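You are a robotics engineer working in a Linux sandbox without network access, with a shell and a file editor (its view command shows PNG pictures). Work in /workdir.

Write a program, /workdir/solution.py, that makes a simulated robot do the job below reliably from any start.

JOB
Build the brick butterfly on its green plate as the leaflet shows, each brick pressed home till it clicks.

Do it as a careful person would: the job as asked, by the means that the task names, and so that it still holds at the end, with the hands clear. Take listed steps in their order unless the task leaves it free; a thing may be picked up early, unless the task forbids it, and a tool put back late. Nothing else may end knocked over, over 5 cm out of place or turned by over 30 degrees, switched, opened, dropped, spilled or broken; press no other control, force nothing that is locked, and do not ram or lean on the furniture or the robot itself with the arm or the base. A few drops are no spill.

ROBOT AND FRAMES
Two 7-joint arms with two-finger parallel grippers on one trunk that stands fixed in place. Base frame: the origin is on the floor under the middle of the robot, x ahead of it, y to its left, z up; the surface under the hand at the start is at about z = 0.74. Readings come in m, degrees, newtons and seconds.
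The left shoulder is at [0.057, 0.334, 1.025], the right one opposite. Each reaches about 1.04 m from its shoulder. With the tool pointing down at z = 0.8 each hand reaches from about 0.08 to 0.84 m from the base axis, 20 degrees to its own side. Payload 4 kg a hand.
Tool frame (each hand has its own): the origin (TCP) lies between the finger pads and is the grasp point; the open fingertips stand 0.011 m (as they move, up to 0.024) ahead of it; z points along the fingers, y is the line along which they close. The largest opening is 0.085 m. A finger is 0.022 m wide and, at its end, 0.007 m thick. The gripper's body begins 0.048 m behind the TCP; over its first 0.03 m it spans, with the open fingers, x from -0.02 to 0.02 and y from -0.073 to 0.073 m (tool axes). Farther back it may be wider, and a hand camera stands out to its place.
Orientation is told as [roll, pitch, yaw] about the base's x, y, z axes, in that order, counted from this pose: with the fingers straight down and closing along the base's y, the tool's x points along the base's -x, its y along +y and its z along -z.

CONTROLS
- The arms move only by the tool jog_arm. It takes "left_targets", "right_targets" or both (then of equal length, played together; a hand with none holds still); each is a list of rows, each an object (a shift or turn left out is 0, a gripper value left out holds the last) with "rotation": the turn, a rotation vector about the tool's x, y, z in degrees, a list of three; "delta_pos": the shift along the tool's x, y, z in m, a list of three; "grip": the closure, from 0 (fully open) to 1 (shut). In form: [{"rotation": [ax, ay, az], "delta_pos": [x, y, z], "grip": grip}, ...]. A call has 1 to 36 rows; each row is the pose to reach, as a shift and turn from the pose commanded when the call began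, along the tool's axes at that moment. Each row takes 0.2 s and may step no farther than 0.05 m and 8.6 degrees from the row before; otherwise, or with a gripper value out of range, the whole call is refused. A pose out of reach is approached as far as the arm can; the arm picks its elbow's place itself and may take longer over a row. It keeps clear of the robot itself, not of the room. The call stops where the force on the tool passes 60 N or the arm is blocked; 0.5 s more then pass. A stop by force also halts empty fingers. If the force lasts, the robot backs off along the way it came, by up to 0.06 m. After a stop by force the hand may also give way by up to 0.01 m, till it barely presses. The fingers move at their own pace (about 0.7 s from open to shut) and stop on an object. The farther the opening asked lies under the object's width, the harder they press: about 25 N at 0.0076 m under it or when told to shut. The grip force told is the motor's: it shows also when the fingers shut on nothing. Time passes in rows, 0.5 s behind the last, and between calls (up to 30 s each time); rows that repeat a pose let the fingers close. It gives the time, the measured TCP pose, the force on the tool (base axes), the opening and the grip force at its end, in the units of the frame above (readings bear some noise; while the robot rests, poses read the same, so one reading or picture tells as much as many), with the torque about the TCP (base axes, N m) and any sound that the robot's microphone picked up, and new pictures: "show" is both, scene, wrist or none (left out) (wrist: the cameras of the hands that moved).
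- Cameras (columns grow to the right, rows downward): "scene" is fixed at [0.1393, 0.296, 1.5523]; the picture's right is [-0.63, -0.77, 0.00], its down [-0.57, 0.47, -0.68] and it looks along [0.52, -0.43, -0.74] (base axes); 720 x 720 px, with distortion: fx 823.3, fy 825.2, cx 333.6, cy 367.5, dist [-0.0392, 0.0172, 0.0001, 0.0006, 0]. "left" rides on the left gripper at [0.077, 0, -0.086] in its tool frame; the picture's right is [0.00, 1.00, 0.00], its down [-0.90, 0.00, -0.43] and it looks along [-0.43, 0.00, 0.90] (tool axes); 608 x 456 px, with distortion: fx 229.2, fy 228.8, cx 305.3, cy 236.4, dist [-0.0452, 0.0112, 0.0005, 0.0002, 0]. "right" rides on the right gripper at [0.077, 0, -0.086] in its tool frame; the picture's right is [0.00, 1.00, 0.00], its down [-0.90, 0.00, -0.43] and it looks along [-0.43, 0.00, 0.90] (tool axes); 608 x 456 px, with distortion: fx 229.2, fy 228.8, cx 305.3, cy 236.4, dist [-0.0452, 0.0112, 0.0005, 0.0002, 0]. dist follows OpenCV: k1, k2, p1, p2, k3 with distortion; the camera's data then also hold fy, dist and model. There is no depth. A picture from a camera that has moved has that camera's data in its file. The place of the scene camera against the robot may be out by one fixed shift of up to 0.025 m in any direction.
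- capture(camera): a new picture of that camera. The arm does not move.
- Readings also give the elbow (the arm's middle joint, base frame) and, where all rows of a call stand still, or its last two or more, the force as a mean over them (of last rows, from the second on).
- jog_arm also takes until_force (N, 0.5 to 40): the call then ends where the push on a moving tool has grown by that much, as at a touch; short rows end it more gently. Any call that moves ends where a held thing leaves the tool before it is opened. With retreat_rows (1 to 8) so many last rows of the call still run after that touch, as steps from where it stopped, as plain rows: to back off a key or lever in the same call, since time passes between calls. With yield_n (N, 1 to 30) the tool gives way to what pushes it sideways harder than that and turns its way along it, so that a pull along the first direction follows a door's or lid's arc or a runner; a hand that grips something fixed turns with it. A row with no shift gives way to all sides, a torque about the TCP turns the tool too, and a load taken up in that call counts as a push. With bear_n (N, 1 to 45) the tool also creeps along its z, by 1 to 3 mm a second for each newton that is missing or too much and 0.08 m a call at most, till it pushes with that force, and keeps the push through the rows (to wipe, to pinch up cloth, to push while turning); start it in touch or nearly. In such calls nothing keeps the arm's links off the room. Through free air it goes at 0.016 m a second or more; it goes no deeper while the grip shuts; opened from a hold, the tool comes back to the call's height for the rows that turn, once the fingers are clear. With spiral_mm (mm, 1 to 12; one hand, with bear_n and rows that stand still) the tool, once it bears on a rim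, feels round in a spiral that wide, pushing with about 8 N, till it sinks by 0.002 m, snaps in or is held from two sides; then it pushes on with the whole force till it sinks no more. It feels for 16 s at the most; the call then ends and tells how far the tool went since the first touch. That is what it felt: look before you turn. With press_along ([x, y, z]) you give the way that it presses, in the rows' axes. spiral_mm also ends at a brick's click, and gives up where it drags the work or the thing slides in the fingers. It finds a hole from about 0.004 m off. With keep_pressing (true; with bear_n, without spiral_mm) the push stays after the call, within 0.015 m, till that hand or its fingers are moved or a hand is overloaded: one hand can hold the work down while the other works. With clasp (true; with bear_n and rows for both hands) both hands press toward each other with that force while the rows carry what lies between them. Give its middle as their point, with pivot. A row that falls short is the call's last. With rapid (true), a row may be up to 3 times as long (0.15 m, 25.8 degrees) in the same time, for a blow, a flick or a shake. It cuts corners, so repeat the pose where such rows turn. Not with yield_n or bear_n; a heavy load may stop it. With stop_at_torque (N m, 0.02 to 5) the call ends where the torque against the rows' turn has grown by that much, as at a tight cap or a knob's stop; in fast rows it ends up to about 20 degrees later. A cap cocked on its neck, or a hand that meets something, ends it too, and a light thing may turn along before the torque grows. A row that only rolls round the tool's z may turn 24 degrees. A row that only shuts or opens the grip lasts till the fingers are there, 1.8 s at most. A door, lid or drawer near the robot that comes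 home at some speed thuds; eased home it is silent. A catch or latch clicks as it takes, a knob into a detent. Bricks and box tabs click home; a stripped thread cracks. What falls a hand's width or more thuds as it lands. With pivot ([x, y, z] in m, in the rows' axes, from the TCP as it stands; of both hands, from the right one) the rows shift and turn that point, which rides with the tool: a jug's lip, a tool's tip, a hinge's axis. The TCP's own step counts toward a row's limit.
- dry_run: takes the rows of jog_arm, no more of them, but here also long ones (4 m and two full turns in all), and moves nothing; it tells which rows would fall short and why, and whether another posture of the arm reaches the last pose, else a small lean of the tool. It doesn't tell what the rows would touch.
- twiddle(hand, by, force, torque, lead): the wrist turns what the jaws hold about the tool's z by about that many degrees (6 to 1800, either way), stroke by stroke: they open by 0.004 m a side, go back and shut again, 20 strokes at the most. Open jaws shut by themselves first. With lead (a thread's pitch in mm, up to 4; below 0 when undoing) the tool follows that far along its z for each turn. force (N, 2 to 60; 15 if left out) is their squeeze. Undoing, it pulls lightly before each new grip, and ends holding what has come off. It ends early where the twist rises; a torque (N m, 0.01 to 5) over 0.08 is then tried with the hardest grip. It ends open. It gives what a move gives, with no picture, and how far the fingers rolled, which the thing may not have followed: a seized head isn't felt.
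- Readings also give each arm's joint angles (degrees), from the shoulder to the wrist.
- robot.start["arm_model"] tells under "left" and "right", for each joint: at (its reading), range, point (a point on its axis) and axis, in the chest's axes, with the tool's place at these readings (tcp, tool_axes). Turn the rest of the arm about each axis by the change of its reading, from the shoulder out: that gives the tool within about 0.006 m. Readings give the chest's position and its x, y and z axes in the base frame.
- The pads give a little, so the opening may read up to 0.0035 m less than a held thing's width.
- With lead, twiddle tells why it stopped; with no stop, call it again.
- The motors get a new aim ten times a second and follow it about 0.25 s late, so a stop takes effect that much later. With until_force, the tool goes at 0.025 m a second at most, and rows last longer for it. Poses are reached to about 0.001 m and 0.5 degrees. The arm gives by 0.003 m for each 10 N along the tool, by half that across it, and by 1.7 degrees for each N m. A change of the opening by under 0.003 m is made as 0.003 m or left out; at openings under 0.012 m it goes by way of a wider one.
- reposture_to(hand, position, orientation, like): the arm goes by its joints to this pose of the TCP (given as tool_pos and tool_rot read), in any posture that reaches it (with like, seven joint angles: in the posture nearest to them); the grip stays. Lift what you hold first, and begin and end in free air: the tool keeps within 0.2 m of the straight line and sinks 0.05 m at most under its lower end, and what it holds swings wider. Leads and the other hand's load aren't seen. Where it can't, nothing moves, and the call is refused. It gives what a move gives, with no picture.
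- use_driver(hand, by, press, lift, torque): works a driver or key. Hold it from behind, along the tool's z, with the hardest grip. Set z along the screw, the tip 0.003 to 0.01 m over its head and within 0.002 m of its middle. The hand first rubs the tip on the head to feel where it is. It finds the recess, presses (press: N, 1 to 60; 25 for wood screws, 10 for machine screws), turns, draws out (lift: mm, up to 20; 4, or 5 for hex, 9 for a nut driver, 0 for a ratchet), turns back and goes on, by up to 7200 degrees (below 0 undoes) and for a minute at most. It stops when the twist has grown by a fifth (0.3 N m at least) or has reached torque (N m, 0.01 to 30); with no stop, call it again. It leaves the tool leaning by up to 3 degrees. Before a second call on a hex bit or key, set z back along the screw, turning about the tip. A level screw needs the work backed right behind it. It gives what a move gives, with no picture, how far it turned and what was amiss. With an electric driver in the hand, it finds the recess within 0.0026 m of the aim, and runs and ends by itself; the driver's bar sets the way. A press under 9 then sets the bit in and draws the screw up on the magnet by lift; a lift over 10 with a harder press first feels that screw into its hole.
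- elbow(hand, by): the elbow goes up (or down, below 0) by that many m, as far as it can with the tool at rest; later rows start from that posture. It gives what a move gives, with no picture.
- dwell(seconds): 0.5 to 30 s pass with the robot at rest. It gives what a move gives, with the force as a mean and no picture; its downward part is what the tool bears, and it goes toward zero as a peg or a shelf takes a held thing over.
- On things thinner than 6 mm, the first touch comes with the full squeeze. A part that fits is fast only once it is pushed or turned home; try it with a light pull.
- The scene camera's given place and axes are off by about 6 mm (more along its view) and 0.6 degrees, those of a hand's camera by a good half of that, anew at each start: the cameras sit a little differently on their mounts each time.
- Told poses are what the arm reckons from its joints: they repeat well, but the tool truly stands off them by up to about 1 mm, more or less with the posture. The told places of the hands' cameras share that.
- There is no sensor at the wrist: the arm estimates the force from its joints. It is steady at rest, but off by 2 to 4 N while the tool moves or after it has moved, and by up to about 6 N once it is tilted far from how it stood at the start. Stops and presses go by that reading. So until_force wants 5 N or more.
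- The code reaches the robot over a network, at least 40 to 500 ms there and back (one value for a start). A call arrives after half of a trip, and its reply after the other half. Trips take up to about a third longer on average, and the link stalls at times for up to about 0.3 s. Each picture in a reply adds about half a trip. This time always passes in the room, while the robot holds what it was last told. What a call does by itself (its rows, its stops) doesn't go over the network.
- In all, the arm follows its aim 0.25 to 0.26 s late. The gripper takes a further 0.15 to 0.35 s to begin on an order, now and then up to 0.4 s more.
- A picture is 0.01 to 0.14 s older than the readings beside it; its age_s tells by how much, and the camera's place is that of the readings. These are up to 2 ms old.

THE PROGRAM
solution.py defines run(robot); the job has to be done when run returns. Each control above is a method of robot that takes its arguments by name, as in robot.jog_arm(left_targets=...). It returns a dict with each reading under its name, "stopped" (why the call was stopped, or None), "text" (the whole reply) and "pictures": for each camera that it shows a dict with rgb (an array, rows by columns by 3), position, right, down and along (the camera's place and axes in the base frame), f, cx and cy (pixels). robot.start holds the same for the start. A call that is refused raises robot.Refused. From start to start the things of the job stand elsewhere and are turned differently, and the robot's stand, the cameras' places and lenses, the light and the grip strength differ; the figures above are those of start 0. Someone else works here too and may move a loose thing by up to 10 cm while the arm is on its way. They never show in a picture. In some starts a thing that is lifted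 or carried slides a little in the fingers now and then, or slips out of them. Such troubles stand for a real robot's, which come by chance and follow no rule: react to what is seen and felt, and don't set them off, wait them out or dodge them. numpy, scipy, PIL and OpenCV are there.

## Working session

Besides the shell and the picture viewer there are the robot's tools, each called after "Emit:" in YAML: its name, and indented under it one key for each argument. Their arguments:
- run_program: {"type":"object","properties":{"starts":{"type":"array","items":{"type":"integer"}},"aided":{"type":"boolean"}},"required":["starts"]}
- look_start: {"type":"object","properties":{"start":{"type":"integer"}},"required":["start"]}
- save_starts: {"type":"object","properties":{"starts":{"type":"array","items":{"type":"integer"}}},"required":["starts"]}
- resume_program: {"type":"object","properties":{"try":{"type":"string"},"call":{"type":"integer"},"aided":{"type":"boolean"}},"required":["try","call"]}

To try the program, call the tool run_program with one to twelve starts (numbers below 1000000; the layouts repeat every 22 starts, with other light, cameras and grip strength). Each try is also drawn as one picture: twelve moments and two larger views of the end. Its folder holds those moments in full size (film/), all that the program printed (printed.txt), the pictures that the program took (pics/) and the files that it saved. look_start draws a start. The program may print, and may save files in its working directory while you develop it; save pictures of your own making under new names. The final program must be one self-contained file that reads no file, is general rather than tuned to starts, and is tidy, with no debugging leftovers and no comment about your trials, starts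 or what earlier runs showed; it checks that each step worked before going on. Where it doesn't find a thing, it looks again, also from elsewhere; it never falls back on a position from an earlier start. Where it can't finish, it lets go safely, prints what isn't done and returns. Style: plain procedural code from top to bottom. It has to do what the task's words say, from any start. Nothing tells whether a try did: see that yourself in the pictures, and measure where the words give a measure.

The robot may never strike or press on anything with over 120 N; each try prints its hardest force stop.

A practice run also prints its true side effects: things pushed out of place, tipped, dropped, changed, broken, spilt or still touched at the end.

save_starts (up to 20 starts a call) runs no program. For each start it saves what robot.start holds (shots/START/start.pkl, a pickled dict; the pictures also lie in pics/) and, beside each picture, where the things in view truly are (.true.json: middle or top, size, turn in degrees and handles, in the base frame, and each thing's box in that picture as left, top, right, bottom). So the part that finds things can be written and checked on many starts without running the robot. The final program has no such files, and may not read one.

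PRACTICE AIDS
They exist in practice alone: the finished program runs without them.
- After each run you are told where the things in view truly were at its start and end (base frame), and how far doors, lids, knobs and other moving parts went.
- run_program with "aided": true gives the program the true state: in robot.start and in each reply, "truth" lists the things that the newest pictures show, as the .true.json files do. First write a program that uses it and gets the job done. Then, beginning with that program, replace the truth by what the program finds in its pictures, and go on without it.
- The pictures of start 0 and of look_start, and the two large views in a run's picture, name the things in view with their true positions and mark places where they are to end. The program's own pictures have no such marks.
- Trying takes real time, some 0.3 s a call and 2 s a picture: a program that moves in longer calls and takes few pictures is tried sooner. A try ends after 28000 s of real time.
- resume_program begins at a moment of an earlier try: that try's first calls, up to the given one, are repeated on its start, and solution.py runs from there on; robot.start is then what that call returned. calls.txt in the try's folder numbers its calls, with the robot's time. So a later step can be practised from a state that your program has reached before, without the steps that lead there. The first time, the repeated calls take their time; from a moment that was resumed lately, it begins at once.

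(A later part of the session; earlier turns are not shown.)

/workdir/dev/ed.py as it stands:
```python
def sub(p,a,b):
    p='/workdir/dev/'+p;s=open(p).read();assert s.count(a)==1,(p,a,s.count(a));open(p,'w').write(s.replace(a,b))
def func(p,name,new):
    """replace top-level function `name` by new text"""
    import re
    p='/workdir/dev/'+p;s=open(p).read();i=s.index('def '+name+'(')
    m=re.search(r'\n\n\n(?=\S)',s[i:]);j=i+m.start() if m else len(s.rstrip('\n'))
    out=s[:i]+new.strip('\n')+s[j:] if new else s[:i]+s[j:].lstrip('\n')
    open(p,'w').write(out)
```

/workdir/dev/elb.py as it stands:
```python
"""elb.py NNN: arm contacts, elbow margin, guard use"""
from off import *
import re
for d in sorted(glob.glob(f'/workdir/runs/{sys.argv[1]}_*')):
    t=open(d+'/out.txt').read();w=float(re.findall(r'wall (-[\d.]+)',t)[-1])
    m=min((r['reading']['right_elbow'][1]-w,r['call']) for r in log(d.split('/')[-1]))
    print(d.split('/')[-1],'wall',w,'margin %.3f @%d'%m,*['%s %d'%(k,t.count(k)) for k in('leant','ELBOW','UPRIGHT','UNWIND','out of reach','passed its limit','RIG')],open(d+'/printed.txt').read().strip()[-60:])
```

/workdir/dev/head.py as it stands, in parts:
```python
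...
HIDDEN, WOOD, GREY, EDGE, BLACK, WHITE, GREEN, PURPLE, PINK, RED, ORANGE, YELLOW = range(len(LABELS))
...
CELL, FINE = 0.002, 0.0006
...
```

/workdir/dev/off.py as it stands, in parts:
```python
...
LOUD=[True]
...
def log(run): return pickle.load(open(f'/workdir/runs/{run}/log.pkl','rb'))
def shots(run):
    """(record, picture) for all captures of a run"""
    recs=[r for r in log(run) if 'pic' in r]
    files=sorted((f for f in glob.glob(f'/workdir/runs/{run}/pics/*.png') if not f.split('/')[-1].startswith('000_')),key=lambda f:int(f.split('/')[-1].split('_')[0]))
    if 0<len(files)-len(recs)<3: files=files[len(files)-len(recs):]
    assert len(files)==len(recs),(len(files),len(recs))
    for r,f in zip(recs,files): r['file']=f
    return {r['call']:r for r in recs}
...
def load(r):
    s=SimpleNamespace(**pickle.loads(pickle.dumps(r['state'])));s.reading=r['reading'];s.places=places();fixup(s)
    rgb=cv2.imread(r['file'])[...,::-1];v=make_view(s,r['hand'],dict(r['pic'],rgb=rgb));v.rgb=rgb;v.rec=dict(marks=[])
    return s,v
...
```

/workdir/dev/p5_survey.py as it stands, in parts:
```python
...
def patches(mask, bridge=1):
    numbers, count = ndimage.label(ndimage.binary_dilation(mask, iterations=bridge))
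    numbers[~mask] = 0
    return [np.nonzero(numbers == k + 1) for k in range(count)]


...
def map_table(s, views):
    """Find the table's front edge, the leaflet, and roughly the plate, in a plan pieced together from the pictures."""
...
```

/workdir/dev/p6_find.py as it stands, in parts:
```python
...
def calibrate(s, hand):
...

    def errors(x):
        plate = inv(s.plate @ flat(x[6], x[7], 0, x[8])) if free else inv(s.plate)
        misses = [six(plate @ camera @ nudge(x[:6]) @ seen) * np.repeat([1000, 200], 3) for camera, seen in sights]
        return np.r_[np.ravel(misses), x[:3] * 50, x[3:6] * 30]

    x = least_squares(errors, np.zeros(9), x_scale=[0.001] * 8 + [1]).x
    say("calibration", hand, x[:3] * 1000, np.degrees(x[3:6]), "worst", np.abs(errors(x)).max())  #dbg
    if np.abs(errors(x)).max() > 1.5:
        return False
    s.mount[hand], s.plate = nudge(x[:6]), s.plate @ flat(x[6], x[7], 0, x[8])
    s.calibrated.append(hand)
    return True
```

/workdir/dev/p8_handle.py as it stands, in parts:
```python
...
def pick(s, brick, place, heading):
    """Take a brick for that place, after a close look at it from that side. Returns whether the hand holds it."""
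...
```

```bash
cd /workdir/dev && python elb.py 041; grep -n "RIG DROP" ../runs/041_start129/out.txt ../runs/041_start164/out.txt | cut -c1-140; echo; awk '/RIG DROP 19/{f=1} f' ../runs/041_start129/out.txt | cut -c1-170 | head -40; echo; awk '/===== 16/{f=1} f' ../runs/041_start164/out.txt | cut -c1-200 | head -40
```

```text
041_start129 wall -0.701 margin 0.256 @248 leant 0 ELBOW 0 UPRIGHT 0 UNWIND 0 out of reach 0 passed its limit 0 RIG 3 g, because a red brick lies where the fingers can't take it.
041_start131 wall -0.703 margin 0.141 @347 leant 0 ELBOW 0 UPRIGHT 1 UNWIND 0 out of reach 0 passed its limit 0 RIG 4 The butterfly is built.
041_start140 wall -0.701 margin 0.163 @542 leant 0 ELBOW 0 UPRIGHT 0 UNWIND 0 out of reach 0 passed its limit 0 RIG 3 The butterfly is built.
041_start142 wall -0.701 margin 0.097 @110 leant 0 ELBOW 0 UPRIGHT 1 UNWIND 0 out of reach 0 passed its limit 0 RIG 4 The butterfly is built.
041_start151 wall -0.701 margin 0.140 @634 leant 0 ELBOW 0 UPRIGHT 2 UNWIND 0 out of reach 0 passed its limit 0 RIG 5 The butterfly is built.
041_start153 wall -0.703 margin 0.147 @455 leant 0 ELBOW 1 UPRIGHT 0 UNWIND 0 out of reach 1 passed its limit 0 RIG 3 The butterfly is built.
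041_start162 wall -0.703 margin 0.115 @655 leant 0 ELBOW 3 UPRIGHT 1 UNWIND 0 out of reach 3 passed its limit 0 RIG 4 The butterfly is built.
041_start164 wall -0.703 margin 0.214 @161 leant 0 ELBOW 0 UPRIGHT 0 UNWIND 1 out of reach 0 passed its limit 0 RIG 2 cks are still missing, because a white brick can't be found.
../runs/041_start129/out.txt:39:[106 t250] RIG DROP 1 d 91 [603.4  -47.7  813.2  179.99   0.03  -3.27]
../runs/041_start129/out.txt:80:[223 t476] RIG DROP 3 d 165 [636.61  23.07 809.71 179.98 -45.    85.96]
../runs/041_start129/out.txt:370:[869 t1748] RIG DROP 19 d 41 [ 707.99 -139.75  877.2   180.     -0.04  101.82]
../runs/041_start164/out.txt:28:[76 t189] RIG DROP 0 d 24 [635.77 -89.56 800.1  179.98   0.   -15.38]
../runs/041_start164/out.txt:300:[629 t1381] RIG DROP 16 d 14 [ 620.57  -69.98  858.22 -179.98   -0.02    1.17]

[869 t1748] RIG DROP 19 d 41 [ 707.99 -139.75  877.2   180.     -0.04  101.82]
[873 t1753] result lost
[900 t1804]   plate [ 666.85 -138.27  740.24   -0.13    0.04   11.83] share 0.87 wrong 0
[900 t1804] survey 0 front 0.496 wall -0.701
[908 t1820]   search plate [ 713.85 -151.27  771.  ] 0.58
[916 t1835]   study red ['round'] [ 713.85 -151.27  771.  ] 4
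[916 t1835]   make out red | round [ 716. -152.  760.] up [ 0.37  0.13 -0.92] sc 9.1 sh 0.79 | round [ 716. -152.  761.] up [ 0.37  0.13 -0.92] sc 8.9 sh 0.79
[916 t1835] clear the way [0. 0.] 1
[916 t1835] ferry red round [ 0.72 -0.15] TIPPED None
[916 t1835] clear the way [0. 0.] 1
[924 t1865]   study red ['round'] [ 715.81 -152.17  762.19] 4
[924 t1865]   make out red | round [ 716. -152.  761.] up [ 0.39  0.12 -0.91] sc 9.2 sh 0.78 | round [ 714. -153.  765.] up [-0.42 -0.12  0.9 ] sc 8.6 sh 0.62
[924 t1865] clear the way [0. 0.] 1
[924 t1865] ferry red round [ 0.72 -0.15] TIPPED None
[924 t1865] clear the way [0. 0.] 1
[932 t1892]   study red ['round'] [ 715.73 -152.04  762.25] 4
[932 t1892]   make out red | round [ 716. -152.  760.] up [ 0.4   0.13 -0.91] sc 9.2 sh 0.81 | round [ 716. -152.  760.] up [ 0.4   0.13 -0.91] sc 8.9 sh 0.76
[932 t1892] clear the way [0. 0.] 1
[932 t1892] ferry red round [ 0.72 -0.15] TIPPED None
[932 t1892] clear the way [0. 0.] 1
[940 t1921]   study red ['round'] [ 716.04 -152.06  762.09] 4
[940 t1921]   make out red | round [ 716. -152.  761.] up [ 0.44  0.07 -0.9 ] sc 9.2 sh 0.77 | round [ 716. -152.  761.] up [ 0.44  0.07 -0.9 ] sc 9.0 sh 0.74
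[940 t1921] clear the way [0. 0.] 1
[940 t1921] ferry red round [ 0.72 -0.15] TIPPED None
[948 t1951]   study red ['round'] [ 716.34 -152.33  762.47] 4
[948 t1951]   make out red | round [ 716. -152.  761.] up [ 0.39  0.12 -0.91] sc 9.0 sh 0.78 | round [ 716. -152.  761.] up [ 0.45  0.06 -0.89] sc 8.7 sh 0.75
[948 t1951] ferry red round [ 0.72 -0.15] TIPPED None
[956 t1977]   study red ['round'] [ 715.69 -152.04  762.55] 4
[956 t1977]   make out red | round [ 716. -152.  761.] up [ 0.4   0.12 -0.91] sc 9.4 sh 0.79 | round [ 716. -152.  761.] up [ 0.39  0.13 -0.91] sc 9.3 sh 0.79
[956 t1977] ferry red round [ 0.72 -0.15] TIPPED None
[964 t2006]   study red ['round'] [ 716.   -152.13  762.52] 4
[964 t2006]   make out red | round [ 716. -152.  761.] up [ 0.44  0.08 -0.9 ] sc 9.3 sh 0.83 | round [ 716. -152.  761.] up [ 0.41  0.11 -0.91] sc 9.3 sh 0.82
[964 t2006] ferry red round [ 0.72 -0.15] TIPPED None
[972 t2034]   study red ['round'] [ 716.14 -152.32  762.61] 4
[972 t2034]   make out red | round [ 716. -152.  761.] up [ 0.42  0.12 -0.9 ] sc 9.4 sh 0.85 | round [ 716. -152.  761.] up [ 0.43  0.12 -0.9 ] sc 9.4 sh 0.85
[972 t2034] ferry red round [ 0.72 -0.15] TIPPED None
[980 t2062]   study red ['round'] [ 716.01 -152.01  762.7 ] 4
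[980 t2062]   make out red | round [ 716. -152.  760.] up [ 0.4   0.12 -0.91] sc 9.2 sh 0.76 | round [ 716. -152.  760.] up [ 0.4   0.12 -0.91] sc 9.1 sh 0.75
[980 t2062] ferry red round [ 0.72 -0.15] TIPPED None
[988 t2091]   study red ['round'] [ 715.85 -151.94  762.15] 4

[612 t1343] ===== 16 white round
[614 t1349]   identify white | round [640.3 117.9 740.3   4. ] sc 4.5 cov 2.1 sh 0.85 st [23]
[614 t1349] ferry white round [0.64 0.12]  ('right', '15', '0.031 0.26')
[617 t1356]   pick right [638.22 114.33 768.33 180.   -15.    60.  ] short -0.4 width 0.0157 of 0.0152 28.7
[620 t1363]   put down [579.01  98.33 767.9  180.   -15.    57.82] lean 15 short 0.2
[624 t1370]   identify white | round [581.1 101.9 740.3  -4. ] sc 5.0 cov 2.9 sh 0.91 st [24]
[627 t1376]   pick right [581.08 101.91 772.   180.     0.    36.  ] short 0.1 width 0.0157 of 0.0155 28.7
[629 t1381] RIG DROP 16 d 14 [ 620.57  -69.98  858.22 -179.98   -0.02    1.17]
[633 t1387] result lost
[663 t1446]   plate [613.24 -82.12 740.18   0.02  -0.04 -14.37] share 0.87 wrong 0
[663 t1446] survey 3 front 0.498 wall -0.703 red 632,75 red 590,-210 black 695,-409
[671 t1463]   search plate [615.24 -47.12 767.8 ] 0.43
[679 t1479]   study white ['round'] [615.24 -47.12 767.8 ] 4
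[679 t1479]   make out white
[679 t1479]   search plate [498.24 -32.12 833.8 ] 0.12
[710 t1540]   plate [613.55 -82.19 740.26   0.05  -0.03 -14.35] share 0.87 wrong 0
[710 t1540] survey 3 front 0.498 wall -0.703 red 590,-210 red 631,76 black 695,-409
[718 t1557]   search plate [498.55 -29.19 833.8 ] 0.12
[747 t1613]   plate [613.44 -82.22 740.14   0.02  -0.05 -14.35] share 0.87 wrong 0
[747 t1613] survey 3 front 0.498 wall -0.703 red 632,75 red 590,-211 black 694,-409
[755 t1630]   search plate [498.44 -32.22 833.8 ] 0.12
[784 t1687]   plate [613.3  -82.39 740.29  -0.02  -0.   -14.4 ] share 0.87 wrong 0
[784 t1687] survey 3 front 0.498 wall -0.703 red 632,75 red 591,-210 black 694,-409
[792 t1705]   search plate [498.3  -32.39 833.8 ] 0.11
[821 t1762]   plate [613.2  -82.42 740.01   0.01  -0.05 -14.39] share 0.87 wrong 0
[821 t1762] survey 3 front 0.498 wall -0.703 red 592,-210 red 632,76 black 695,-409
[829 t1779]   search plate [498.2  -32.42 833.8 ] 0.13
```

```bash
cd /workdir/dev && cat v1.py v2.py; cat p7_stray.py | sed -n '/^def doubts/,$p'
```

```text
from off import *
import sys
run=sys.argv[1];calls=[int(c) for c in sys.argv[2].split(',')];p=np.array(sys.argv[3].split(','),float)/1000
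sh=shots(run);ims=[]
for c in sh:
    if not calls[0]<=c<=calls[-1]: continue
    s,v=load(sh[c]);u,w=project(v,p).astype(int);h=70
    u=np.clip(u,h,608-h);w=np.clip(w,h,456-h)
    im=draw(v,sh[c]['marks'][-1:] if len(sys.argv)>4 else [],3,(u-h,w-h,u+h,w+h))
    lab=cv2.resize(PAL[v.labels][w-h:w+h,u-h:u+h],None,fx=3,fy=3,interpolation=cv2.INTER_NEAREST)
    ims.append(np.vstack([im,lab]));print(c,show(v.T))
montage(ims,4)
"""v2.py run:call:x,y,z ...  whole pictures with a cross at the point"""
from off import *
ims=[]
for a in sys.argv[1:]:
    run,c,p=a.split(':');sh=shots(run);c=min(sh,key=lambda k:abs(k-int(c)));s,v=load(sh[c]);uv=project(v,np.array(p.split(','),float)/1000).astype(int)
    im=np.ascontiguousarray(v.rgb[...,::-1]);cv2.circle(im,tuple(map(int,uv)),25,(0,255,255),1);cv2.putText(im,f'{run} {c}',(5,20),0,.6,(0,255,255),1)
    ims.append(np.vstack([im,PAL[v.labels]]))
montage(ims,len(ims),z=.85)
def doubts(s, at):
    """How often a brick has been looked for or reached for in vain at about that place."""
    return (norm(np.reshape(s.doubts, (-1, 2)) - np.asarray(at)[..., None, :2], axis=-1) < 0.015).sum(-1)


def likeliest_spot(s, views, worths, size, centre, span):
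    """The point near the centre where all the pictures show a patch of that size, and how clearly they do."""
    steps = np.arange(-span, span, 0.003)
    top = model_height(s) if norm(centre[:2] - s.plate[:2, 3]) < 0.13 else 0
    points = np.vstack([floor_grid(centre[0] + steps, centre[1] + steps, s.table + z).reshape(-1, 3)
                        for z in np.arange(0.007, top + 0.028, 0.003)])
    score = 0
    for view, worth in zip(views, worths):
        blurred = cv2.GaussianBlur(worth, (0, 0), 0.25 * size * view.focal[0] / norm(centre - view.T[:3, 3]))
        score += ndimage.map_coordinates(blurred, project(view, points).T[::-1], order=1) / len(views)
    best = np.argmax(score - (0.2 * doubts(s, points) if span > 0.05 else 0))
    return points[best], score[best]


@lru_cache(None)
def surface(kind):
    """Points spread over a brick's faces and studs, and for each its normal times its area in square centimetres."""
    hull, tiles = ConvexHull(corners(kind)), []
    for (a, b, c), plane in zip(hull.points[hull.simplices], hull.equations):
        area = norm(np.cross(b - a, c - a)) / 2e-4
        n = int(np.ceil(np.sqrt(area / 0.7)))
        tiles += [(a + ((i + k / 3) * (b - a) + (j + k / 3) * (c - a)) / n, plane[:3] * area / n ** 2)
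                  for k in (1, 2) for i in range(n) for j in range(n + 1 - k - i)]
    tiles += [(top + 0.002 * side - (0, 0, 0.0015), 0.4 * side) for top in stud_tops(kind) for side in circle(1, 4)]
    return [np.array(column) for column in zip(*tiles)]


def close_up(s, view, worth, centre):
    """What a picture shows on a small square at the centre that faces the camera: how much each cell speaks for
    the brick, and how clear an edge of the brick is there, in each of eight directions."""
    ray = centre - view.T[:3, 3]
    T = frame(view.T[:3, 3], Rotation.align_vectors([ray], [view.T[:3, 2]])[0].as_matrix() @ view.T[:3, :3])
    steps = np.arange(-80, 80) * FINE
    points = apply(T, floor_grid(steps, steps, norm(ray)))
    nearer = (T[:3, 3] + 0.92 * (points - T[:3, 3])).reshape(-1, 3)
    seen = unobstructed(view, nearer, [(kind, s.plate @ local) for kind, local in model_parts(s)]).reshape(160, 160)
    uv = project(view, points)
    worth = ndimage.map_coordinates(worth, uv.T[::-1], order=1).T * seen
    picture = np.log(sample(view.image, uv).clip(0) + 25)
    dx, dy = np.gradient(picture - cv2.GaussianBlur(picture, (0, 0), 3), axis=(0, 1))
    steep = np.sqrt((dx ** 2 + dy ** 2).mean(-1))
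    angle = np.arctan2(2 * (dx * dy).sum(-1), (dx ** 2 - dy ** 2).sum(-1)) / 2
    clear = np.tanh(steep / 0.04) * ndimage.maximum_filter(worth + 0.5, 5).clip(0, 1)
    lines = np.array([clear * np.sin(angle - k * np.pi / 8) ** 4 for k in range(8)])
    return SimpleNamespace(T=T, scale=norm(ray) / FINE, worth=worth, lines=lines, seen=seen)


def agreement(close_ups, kind, R, p):
    """For many poses at once, how well a brick's faces and edges agree with the pictures."""
    (points, areas), (marks, along, normals, rim) = surface(kind), edges(kind)
    lengths = 133 * norm(marks[:, 3] - marks[:, 0], axis=1)
    marks, along, total = marks.mean(1), along.mean(1), 0
    for shot in close_ups:
        turned, shifted = shot.T[:3, :3].T @ R, apply(inv(shot.T), p)[:, :, None]
        toward = -np.einsum("nij,ni->nj", turned, shifted[..., 0] / norm(shifted, axis=1))

        def cells(local):
            c = turned @ local.T + shifted
            return (np.clip(c[:, k] / c[:, 2] * shot.scale + 80.5, 0, 159).astype(int) for k in (0, 1))

        total += (shot.worth[tuple(cells(points))] * (toward @ areas.T).clip(0)).sum(1)
        first, second = toward @ normals[:, 0].T, toward @ normals[:, 1].T
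        shown = np.where(rim, first > 0.2, np.where(first * second < 0, 1, 0.4 * (first > 0)))
        u, v = np.moveaxis(turned[:, :2] @ along.T, 1, 0)
        way = np.round(np.arctan2(v, u) * 8 / np.pi).astype(int) % 8
        total += (shot.spread[(way, *cells(marks))] * shown * np.hypot(u, v)) @ lengths
    return total / len(close_ups)


def lying_poses(s, close_ups, kind, spot):
    """The few ways in which a brick near that spot may best lie, found by refining many guesses side by side."""
    middle = middle_of(hull_points(kind))
    R = Rotation.from_quat(DICE.normal(size=(12000, 4))).as_matrix()
    p = spot + DICE.normal(size=(len(R), 3)) * 0.005
    for keep, tries, blur in NARROWING:
        for shot in close_ups:
            lines = ndimage.maximum_filter(shot.lines, (1, blur, blur))
            lines = ndimage.gaussian_filter(lines, (0, blur / 3, blur / 3))
            shot.spread = (lines - 0.15 - 0.5 * lines.mean(0)) * shot.seen
        p[:, 2] = np.maximum(p[:, 2], s.table - 0.001 - (R[:, 2] @ (hull_points(kind) - middle).T).min(1))
        scores = agreement(close_ups, kind, R, p - R @ middle)
        order = np.argsort(-scores)
        bins = np.round(np.c_[R[order, :, 2], R[order, :, 0] * (kind != "round")] * 2.5)
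        best = order[np.sort(np.unique(bins, axis=0, return_index=True)[1])[:keep]]
        steps = DICE.normal(size=(len(best), tries, 6)) * blur * (np.arange(tries) > 0)[:, None]
        turns = Rotation.from_rotvec(0.022 * steps[..., 3:].reshape(-1, 3)).as_matrix()
        R = (R[best, None] @ turns.reshape(-1, tries, 3, 3)).reshape(-1, 3, 3)
        p = (p[best, None] + 0.0003 * steps[..., :3]).reshape(-1, 3)
    return [frame(centre, axes) @ frame(-middle) for centre, axes in zip(p, R)]


def make_out(s, views, colour, kinds, near):
    """The kind and pose of a brick that lies any way up near that point, or None."""
    worths, readings = [unexplained(s, view, colour) for view in views], []
    others = [(kind, s.plate @ T) for kind, T in model_parts(s)]
    spot, clear = likeliest_spot(s, views, worths, 0.018 if kinds == ["round"] else 0.03, near, 0.024)
    close_ups = [close_up(s, view, worth, spot) for view, worth in zip(views, worths)]
    for kind in kinds if clear > 0.1 else []:
        for T in lying_poses(s, close_ups, kind, spot):
            for _ in range(3):
                sights = [(view, visible_edges(view, [(kind, np.eye(4))], T, others)) for view in views]
                T, share = fit(sights, T, np.repeat([0.002, 0.1], 3))
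            score = agreement(close_ups, kind, T[None, :3, :3], T[None, :3, 3])[0] * (1 + share)
            readings.append(SimpleNamespace(kind=kind, T=T, share=share, score=score))
    readings.sort(key=lambda reading: -reading.score)
    say("  make out", LABELS[colour], *["| %s %s up %s sc %.1f sh %.2f" % (r.kind, (apply(r.T, np.array([0, 0, 0.0116])) * 1000).round(), r.T[:3, 2], r.score, r.share) for r in readings[:2]])  #dbg
    global READINGS; READINGS = readings  #dbg
    if not readings or readings[0].share < 0.5:
        return None
    [mark(view, visible_edges(view, [(readings[0].kind, np.eye(4))], readings[0].T, others), readings[0].T) for view in views]  #dbg
    return readings[0]


def study(s, hand, brick):
    """Look at a loose brick from all sides, and note its kind and how it lies. Returns whether it is there."""
    near = np.r_[brick.at, brick.top - 0.012]
    kinds = sorted({brick.kind or place.kind for place in s.places[len(s.built):] if place.colour == brick.colour})
    views = look_around(s, hand, near, 0.135)
    say("  study", LABELS[brick.colour], kinds, near * 1000, len(views))  #dbg
    seen = make_out(s, views, brick.colour, kinds, near) if len(views) > 1 else None
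    if seen is not None:
        note_brick(s, brick, seen.kind, seen.T)
    return seen is not None


def search_plate(s):
    """Look for the lost brick on the plate and the model. If it lies there, it is listed with the loose ones."""
    brick, centre = s.lost, s.plate[:3, 3]
    views = look_around(s, s.builder, centre, model_height(s) + 0.16)
    worths = [unexplained(s, view, brick.colour) for view in views]
    for _ in range(2 if views else 0):
        spot, clear = likeliest_spot(s, views, worths, 0.018 if brick.kind == "round" else 0.03, centre, 0.115)
        say("  search plate", spot * 1000, "%.2f" % clear)  #dbg
        if clear < 0.25 or np.abs(apply(inv(s.plate), spot)[:2]).max() > 5 * PITCH + 0.025:
            break
        brick.at, brick.top = spot[:2], spot[2] + 0.012
        if study(s, s.builder, brick):
            strike_doubles(s, brick, 0.025)
            s.loose.append(brick)
            return
        s.doubts += [spot[:2]] * 3
    s.lost = None
```

```bash
cd /workdir/dev && python v1.py 041_start164 672,679 615,-47,768 >/dev/null; cp ../v/a.png ../v/b.png; python v1.py 041_start129 909,916 716,-152,765 > /dev/null; python -c "
import cv2,numpy as np
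a,b=cv2.imread('../v/a.png'),cv2.imread('../v/b.png');cv2.imwrite('../v/a.png',cv2.resize(np.vstack([b,a[:420]]),None,fx=.85,fy=.85,interpolation=cv2.INTER_AREA))"
```

```text
(no output)
```

View /workdir/v/a.png

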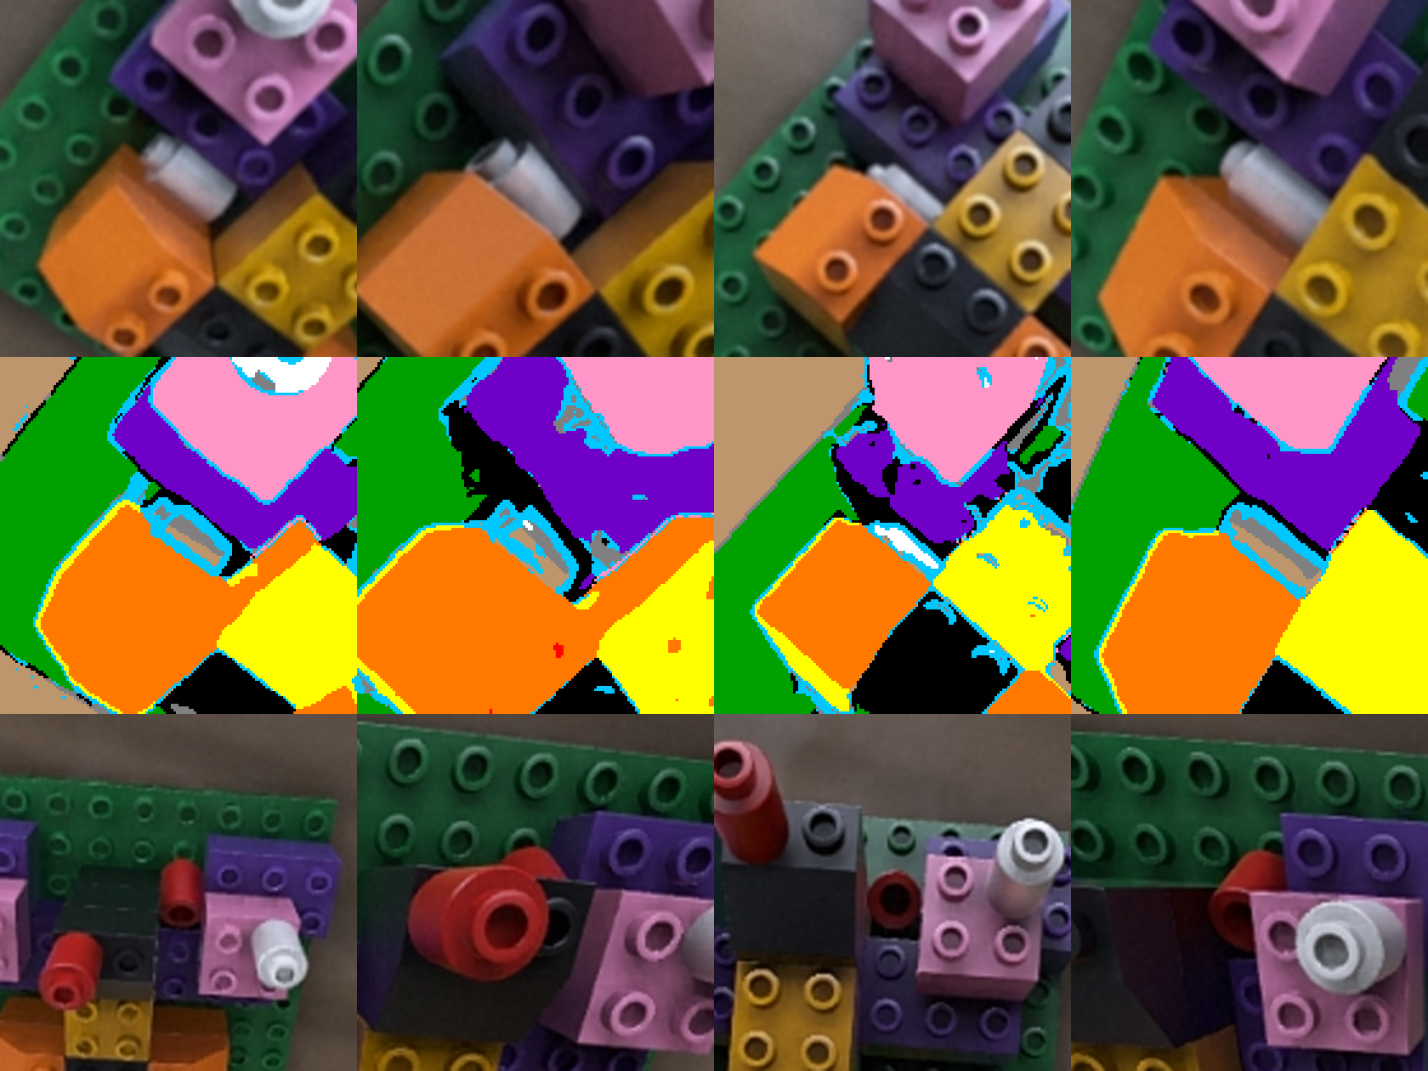

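```bash
cd /workdir/dev && cat > z5.py <<'E'
from off import *
import re
for d in sorted(glob.glob('/workdir/runs/0[234]*')):
    run=d.split('/')[-1]
    if int(run[:3]) not in(24,25,29,35,36,37,41,23,22): continue
    try: L=open(d+'/out.txt').read().split('\n')
    except FileNotFoundError: continue
    lg=None;cur=None;pick=None;rig=-99
    for l in L:
        m=re.match(r'\[(\d+) t(\d+)\]',l)
        if not m: continue
        c,t=int(m[1]),int(m[2])
        if '=====' in l: cur=l.split('===== ')[1]
        if ' pick ' in l: pick=(c,t,np.array(re.search(r'\[([^\]]*)\] short',l)[1].split(),float)[:2])
        if 'ferry' in l: cur2=l.split('ferry ')[1].split('[')[0]
        if 'RIG DROP' in l: rig=c
        if 'left the tool' in l and c-rig>6:
            lg=lg or log(run);r=next(r for r in lg if r['call']==c);p=np.array(r['reading'][r['hand']+'_tool_pos'])*1000
            st=[r for r in lg if r['call']<=c and 'state' in r][-1]['state']
            print(run,c,cur,'| dt',t-pick[1],'dcalls',c-pick[0],'from pick %.0f'%norm(p[:2]-pick[2]),'from plate %.0f'%norm(p[:2]-st['plate'][:2,3]*1000),'z %.0f'%p[2])
E
python z5.py
```

```text
022_start5 309 7 purple 2x3 | dt 4 dcalls 2 from pick 110 from plate 239 z 819
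022_start5 449 11 pink 2x2 | dt 4 dcalls 2 from pick 140 from plate 216 z 839
024_start31 707 19 red round | dt 5 dcalls 2 from pick 250 from plate 174 z 804
024_start37 140 3 purple 2x3 | dt 3 dcalls 2 from pick 66 from plate 214 z 814
024_start37 207 4 orange 2x2 | dt 4 dcalls 2 from pick 182 from plate 248 z 786
024_start37 286 5 orange 2x2 | dt 2 dcalls 2 from pick 1 from plate 367 z 787
024_start37 570 14 black 2x2 | dt 4 dcalls 2 from pick 105 from plate 194 z 820
024_start38 254 8 orange slope | dt 6 dcalls 2 from pick 108 from plate 366 z 813
024_start40 839 17 black slope | dt 5 dcalls 2 from pick 154 from plate 277 z 785
025_start70 126 1 black 2x3 | dt 7 dcalls 2 from pick 385 from plate 32 z 820
025_start71 160 3 purple 2x3 | dt 6 dcalls 2 from pick 214 from plate 45 z 820
025_start74 290 9 orange slope | dt 6 dcalls 2 from pick 346 from plate 78 z 823
025_start74 563 16 white round | dt 3 dcalls 2 from pick 110 from plate 471 z 812
025_start74 674 18 red round | dt 3 dcalls 2 from pick 17 from plate 117 z 839
025_start80 200 5 orange 2x2 | dt 4 dcalls 2 from pick 140 from plate 160 z 814
025_start80 336 8 orange slope | dt 3 dcalls 2 from pick 31 from plate 226 z 813
025_start80 595 16 white round | dt 4 dcalls 2 from pick 54 from plate 156 z 858
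025_start80 718 18 red round | dt 4 dcalls 2 from pick 95 from plate 105 z 859
025_start80 803 19 red round | dt 7 dcalls 2 from pick 272 from plate 217 z 859
025_start86 661 19 red round | dt 5 dcalls 2 from pick 249 from plate 219 z 786
025_start87 162 3 purple 2x3 | dt 5 dcalls 2 from pick 245 from plate 73 z 819
025_start87 211 3 purple 2x3 | dt 4 dcalls 2 from pick 57 from plate 129 z 813
025_start87 318 5 orange 2x2 | dt 3 dcalls 2 from pick 42 from plate 175 z 821
029_start88 438 12 black slope | dt 6 dcalls 2 from pick 287 from plate 79 z 849
029_start90 126 2 purple 2x3 | dt 6 dcalls 2 from pick 66 from plate 82 z 820
029_start96 260 6 purple 2x3 | dt 5 dcalls 2 from pick 153 from plate 252 z 800
029_start96 421 10 pink 2x2 | dt 5 dcalls 2 from pick 199 from plate 99 z 838
029_start96 599 14 black 2x2 | dt 16 dcalls 6 from pick 292 from plate 160 z 797
029_start97 177 2 purple 2x3 | dt 89 dcalls 52 from pick 76 from plate 79 z 870
029_start98 118 1 black 2x3 | dt 3 dcalls 2 from pick 62 from plate 137 z 813
035_start103 478 14 black 2x2 | dt 7 dcalls 2 from pick 106 from plate 254 z 798
035_start99 557 18 red round | dt 3 dcalls 2 from pick 39 from plate 416 z 798
035_start99 610 18 red round | dt 6 dcalls 2 from pick 274 from plate 120 z 855
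036_start113 231 5 orange 2x2 | dt 4 dcalls 2 from pick 196 from plate 66 z 819
036_start114 90 1 black 2x3 | dt 4 dcalls 2 from pick 148 from plate 274 z 814
036_start116 339 9 orange slope | dt 3 dcalls 2 from pick 13 from plate 418 z 805
036_start116 458 12 black slope | dt 4 dcalls 2 from pick 79 from plate 167 z 825
036_start117 286 7 purple 2x3 | dt 6 dcalls 2 from pick 220 from plate 242 z 796
036_start118 310 9 orange slope | dt 5 dcalls 2 from pick 279 from plate 124 z 818
036_start121 419 12 black slope | dt 4 dcalls 2 from pick 121 from plate 171 z 807
037_start104 906 19 red round | dt 4 dcalls 2 from pick 155 from plate 245 z 786
037_start119 480 14 black 2x2 | dt 3 dcalls 2 from pick 11 from plate 353 z 814
037_start120 598 10 pink 2x2 | dt 3 dcalls 2 from pick 57 from plate 358 z 813
041_start129 777 18 red round | dt 3 dcalls 2 from pick 52 from plate 168 z 822
041_start164 137 1 black 2x3 | dt 4 dcalls 2 from pick 98 from plate 68 z 820
```

```bash
cd /workdir/dev && cat > z6.py <<'E'
from off import *
import re,collections
LOUD[0]=False
sh=[];wr=collections.Counter();cal=[];msg=collections.Counter();touch=[];area=[];firm=collections.defaultdict(list)
for d in sorted(glob.glob('/workdir/runs/0[234]*')):
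    run=d.split('/')[-1]
    if int(run[:3]) not in(29,35,36,37,41): continue
    cur=''
    for l in open(d+'/out.txt'):
        if '=====' in l: cur=l.split()[-1]
        if m:=re.search(r'  plate .*share ([\d.]+) wrong (\d+)',l): sh.append((float(m[1]),run,l.split(']')[0]));wr[min(int(m[2]),9)]+=1
        if m:=re.search(r'calibration (\w+).*worst ([\d.]+)',l): cal.append((round(float(m[2]),2),m[1],run))
        if m:=re.search(r'touch ([-\d.e]+)',l): touch.append(round(float(m[1])*1000,1))
        if m:=re.search(r'held free.* ([\d.]+)$',l): firm[cur=='round'].append(float(m[1]))
        if '    ! ' in l:
            for part in l.split('    ! ')[1].rsplit(' off ',1)[0].split(' | '): msg[re.sub(r'[-\d.]+','#',re.sub(r'^(left|right) ','',part))[:95]]+=1
    if int(run[:3]) in(35,36):
        S=shots(run);c=sorted(S)[:10];s,_=load(S[c[-1]]);map_table(s,[load(S[k])[1] for k in c])
        area.append(max(len(p[0])*CELL**2 for p in patches(s.dbg_labels==GREEN,2)))
print('share',np.percentile([x[0] for x in sh],[0,.5,1,5,50]),len(sh),sorted(sh)[:6]);print('wrong',sorted(wr.items()))
print('cal',sorted(cal)[-4:],len(cal));print('touch',sorted(touch)[:3],sorted(touch)[-3:]);print('area %.4f %.4f'%(min(area),max(area)))
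for k,v in firm.items(): print('firm round' if k else 'firm',np.percentile(v,[0,1,5,50]))
for k,v in msg.most_common(): print(v,k)
E
python z6.py
```

```text
share [0.28 0.77 0.79 0.82 0.9 ] 3829 [(0.28, '029_start97', '[175 t369'), (0.37, '041_start153', '[344 t657'), (0.39, '035_start108', '[657 t1437'), (0.4, '041_start164', '[173 t407'), (0.72, '029_start97', '[179 t377'), (0.74, '036_start121', '[609 t1197')]
wrong [(0, 3823), (1, 1), (2, 1), (6, 3), (9, 1)]
cal [(1.07, 'right', '029_start94'), (1.11, 'right', '037_start120'), (1.12, 'right', '035_start101'), (1.25, 'right', '036_start120')] 103
touch [-0.9, -0.7, -0.6] [0.8, 18.7, 22.9]
area 0.0249 0.0266
firm [0.15 0.36 0.64 0.86]
firm round [0.15 0.26 0.38 0.67]
491 hardest press of base, trunk or arm so far: # N
24 stopped in row # (right hand): the held thing left the tool; the commanded pose is now the meas
15 heard: click
12 the right upper arm leant on something, up to # N
10 heard: pop
7 stopped in row # (right hand): the arm was blocked (upper arm on something outside); the comman
4 right hand out of reach, approached as far as the arm can: row #
3 right hand out of reach, approached as far as the arm can: row # (row #: joint # at its end (# 
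1 heard: thud, thud, thud
1 heard: pop, click
1 heard: click, pop, click
1 stopped in row # (right hand): the force on the tool passed its limit at # N (the readings are 
1 heard: thud
```

```bash
cd /workdir/runs && grep -H "touch 0.018" 0{29,35,36,37,41}*/out.txt; f=$(grep -l "touch 0.018" 0{29,35,36,37,41}*/out.txt); grep -m2 "survey" $f | cut -c1-480; grep -H -B2 -A1 "thud" 0{29,35,36,37,41}*/out.txt | cut -c1-170;  grep -H "pop" 0{29,35,36,37,41}*/out.txt | cut -c1-120; grep -H -A3 -B3 "share 0.39\|share 0.37\|share 0.40" 035_start108/out.txt 041_start153/out.txt 041_start164/out.txt | cut -c1-150
```

```text
035_start108/out.txt:[28 t67] touch 0.01869999999999994
[26 t59] survey 20 front 0.498 wall -0.851 purple 687,109 pink 658,-535 red 560,140 orange 560,-275 red 634,-130 purple 742,239 pink 593,-70 purple 635,-175 purple 766,-572 orange 635,-278 black 583,-333 black 701,-78 black 760,-483 orange 699,-17 black 805,-82 black 651,-438 orange 676,-767 yellow 644,-687 white 582,-158 white 761,-20
[53 t124] survey 20 front 0.496 wall -0.851 orange 679,-353 purple 686,109 pink 658,-535 red 559,141 orange 559,-274 red 635,-131 purple 741,239 pink 592,-70 purple 636,-176 purple 767,-572 black 582,-332 black 701,-79 black 760,-482 orange 698,-18 black 805,-83 black 651,-437 orange 678,-768 yellow 644,-686 white 580,-158 white 760,-21
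029_start97/out.txt-[244 t515]   put down [ 531.02 -447.19  769.84  180.      0.06  -13.4 ] lean -0 short 19.1
029_start97/out.txt-[248 t525]   put down [531.02 -95.18 769.84 180.     0.06  26.89] lean -0 short 8.6
029_start97/out.txt:[252 t534]     ! right heard: thud, thud, thud off 1.6
--
041_start162/out.txt-[747 t1378]   pick right [583.49 104.01 771.3  180.     0.    44.  ] short -0.3 width 0.0156 of 0.0155 32.9
041_start162/out.txt-[749 t1383] RIG DROP 19 d 83 [671.67 -89.55 857.52 180.    -0.05  78.66]
041_start162/out.txt:[750 t1385]     ! right heard: thud off 0.8
041_start162/out.txt-[753 t1388] result lost
029_start88/out.txt:[549 t1124]     ! right heard: pop off 0.4
029_start91/out.txt:[60 t119]     ! right heard: pop off 0.4
029_start91/out.txt:[511 t988]     ! right heard: pop off 0.5
029_start91/out.txt:[561 t1080]     ! right heard: pop off 0.5
035_start102/out.txt:[381 t707]     ! right heard: pop off 0.3
035_start105/out.txt:[423 t843]     ! right heard: pop, click off 0.4
036_start116/out.txt:[514 t1002]     ! right heard: pop off 0.2
036_start120/out.txt:[544 t1079]     ! right heard: click, pop, click off 1.5
037_start115/out.txt:[686 t1407]     ! right heard: pop off 0.4
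041_start129/out.txt:[675 t1375]     ! right heard: pop off 0.2
041_start140/out.txt:[707 t1459]     ! right heard: pop off 0.5
041_start153/out.txt:[579 t1093]     ! right heard: pop off 0.7
035_start108/out.txt-[654 t1433]     stage 9 h 4.7 F [-0.5  0.3 13.5] xy [0.24 0.47] r 0.68 -1
035_start108/out.txt-[655 t1435]   PRESS round [0. 0.] off [ 0.39 -0.51] h 4.7 miss
035_start108/out.txt-[657 t1437]   held free [ 4.1   0.06 -3.14] [ 0.04  1.61 -0.  ] 0.48 firm [-0.06  0.16 32.38] [-0.    0.02  0.  ] 0.48
035_start108/out.txt:[657 t1437]   plate [ 700.47 -286.04  740.06    0.2    -0.53    3.81] share 0.39 wrong 0
035_start108/out.txt-[661 t1444]   plate [ 698.61 -286.36  740.23    0.05    0.      3.6 ] share 0.85 wrong 0
035_start108/out.txt-[663 t1450]     stage 1 h 1.4 F [0.7 1.5 4.5] xy [-0.04  0.22] r 0.68 -1
035_start108/out.txt-[664 t1452]     stage 5 h 0.2 F [3.2 1.3 5.4] xy [-0.44  0.42] r 0.68 0
--
041_start153/out.txt-[341 t652]     stage 24 h 3.2 F [-6.  -1.1 21.2] xy [0.17 0.68] r 0.69 -1
041_start153/out.txt-[342 t655]   PRESS 2x3 [0. 0.] off [0.47 0.34] h 3.2 miss
041_start153/out.txt-[344 t657]   held free [0.3  0.23 0.33] [ 0.73  0.19 -0.38] 0.87 firm [-0.24 -0.35 28.34] [-0.07 -0.12  0.29] 0.86
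041_start153/out.txt:[344 t657]   plate [ 650.88 -176.71  740.53   -0.19   -0.22  -33.45] share 0.37 wrong 0
041_start153/out.txt-[348 t663]   plate [ 655.02 -174.9   740.05   -0.06    0.08  -32.96] share 0.91 wrong 0
041_start153/out.txt-[350 t669]     stage 2 h 2.9 F [-4.7 -0.2  5.8] xy [-0.42 -0.07] r 0.69 -1
041_start153/out.txt-[351 t671]     stage 18 h 0.2 F [-3.5 -0.6 13.4] xy [-1.02 -0.17] r 0.69 0
--
041_start164/out.txt-[135 t337]   pick right [ 726.03 -203.81  771.32  180.      0.     65.32] short -0.4 width 0.0316 of 0.0315 28.4
041_start164/out.txt-[137 t341]     ! right stopped in row 9 (right hand): the held thing left the tool; the commanded pose is now the measured one of
041_start164/out.txt-[140 t345] result lost
041_start164/out.txt:[173 t407]   plate [619.54 -81.21 739.65   0.12   0.06 -15.33] share 0.40 wrong 0
041_start164/out.txt-[175 t411]   plate [612.88 -83.65 740.26   0.06  -0.08 -15.27] share 0.92 wrong 2
041_start164/out.txt-[175 t411] survey 19 front 0.498 wall -0.703 purple 709,94 purple 557,100 pink 683,-490 orange 682,-551 orange 754,303 red 632,75
041_start164/out.txt-[183 t427]   search plate [497.88 -18.65 791.8 ] 0.52
```

```bash
cd /workdir/dev && python - <<'E'
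from ed import *
sub('p6_find.py','if np.abs(errors(x)).max() > 1.5:','if np.abs(errors(x)).max() > 2.5:')
E
awk 'length>120 && !/#dbg/{print FILENAME": "FNR}' p[0-9]_*.py head.py; python build.py
```

```text
1854 lines
```

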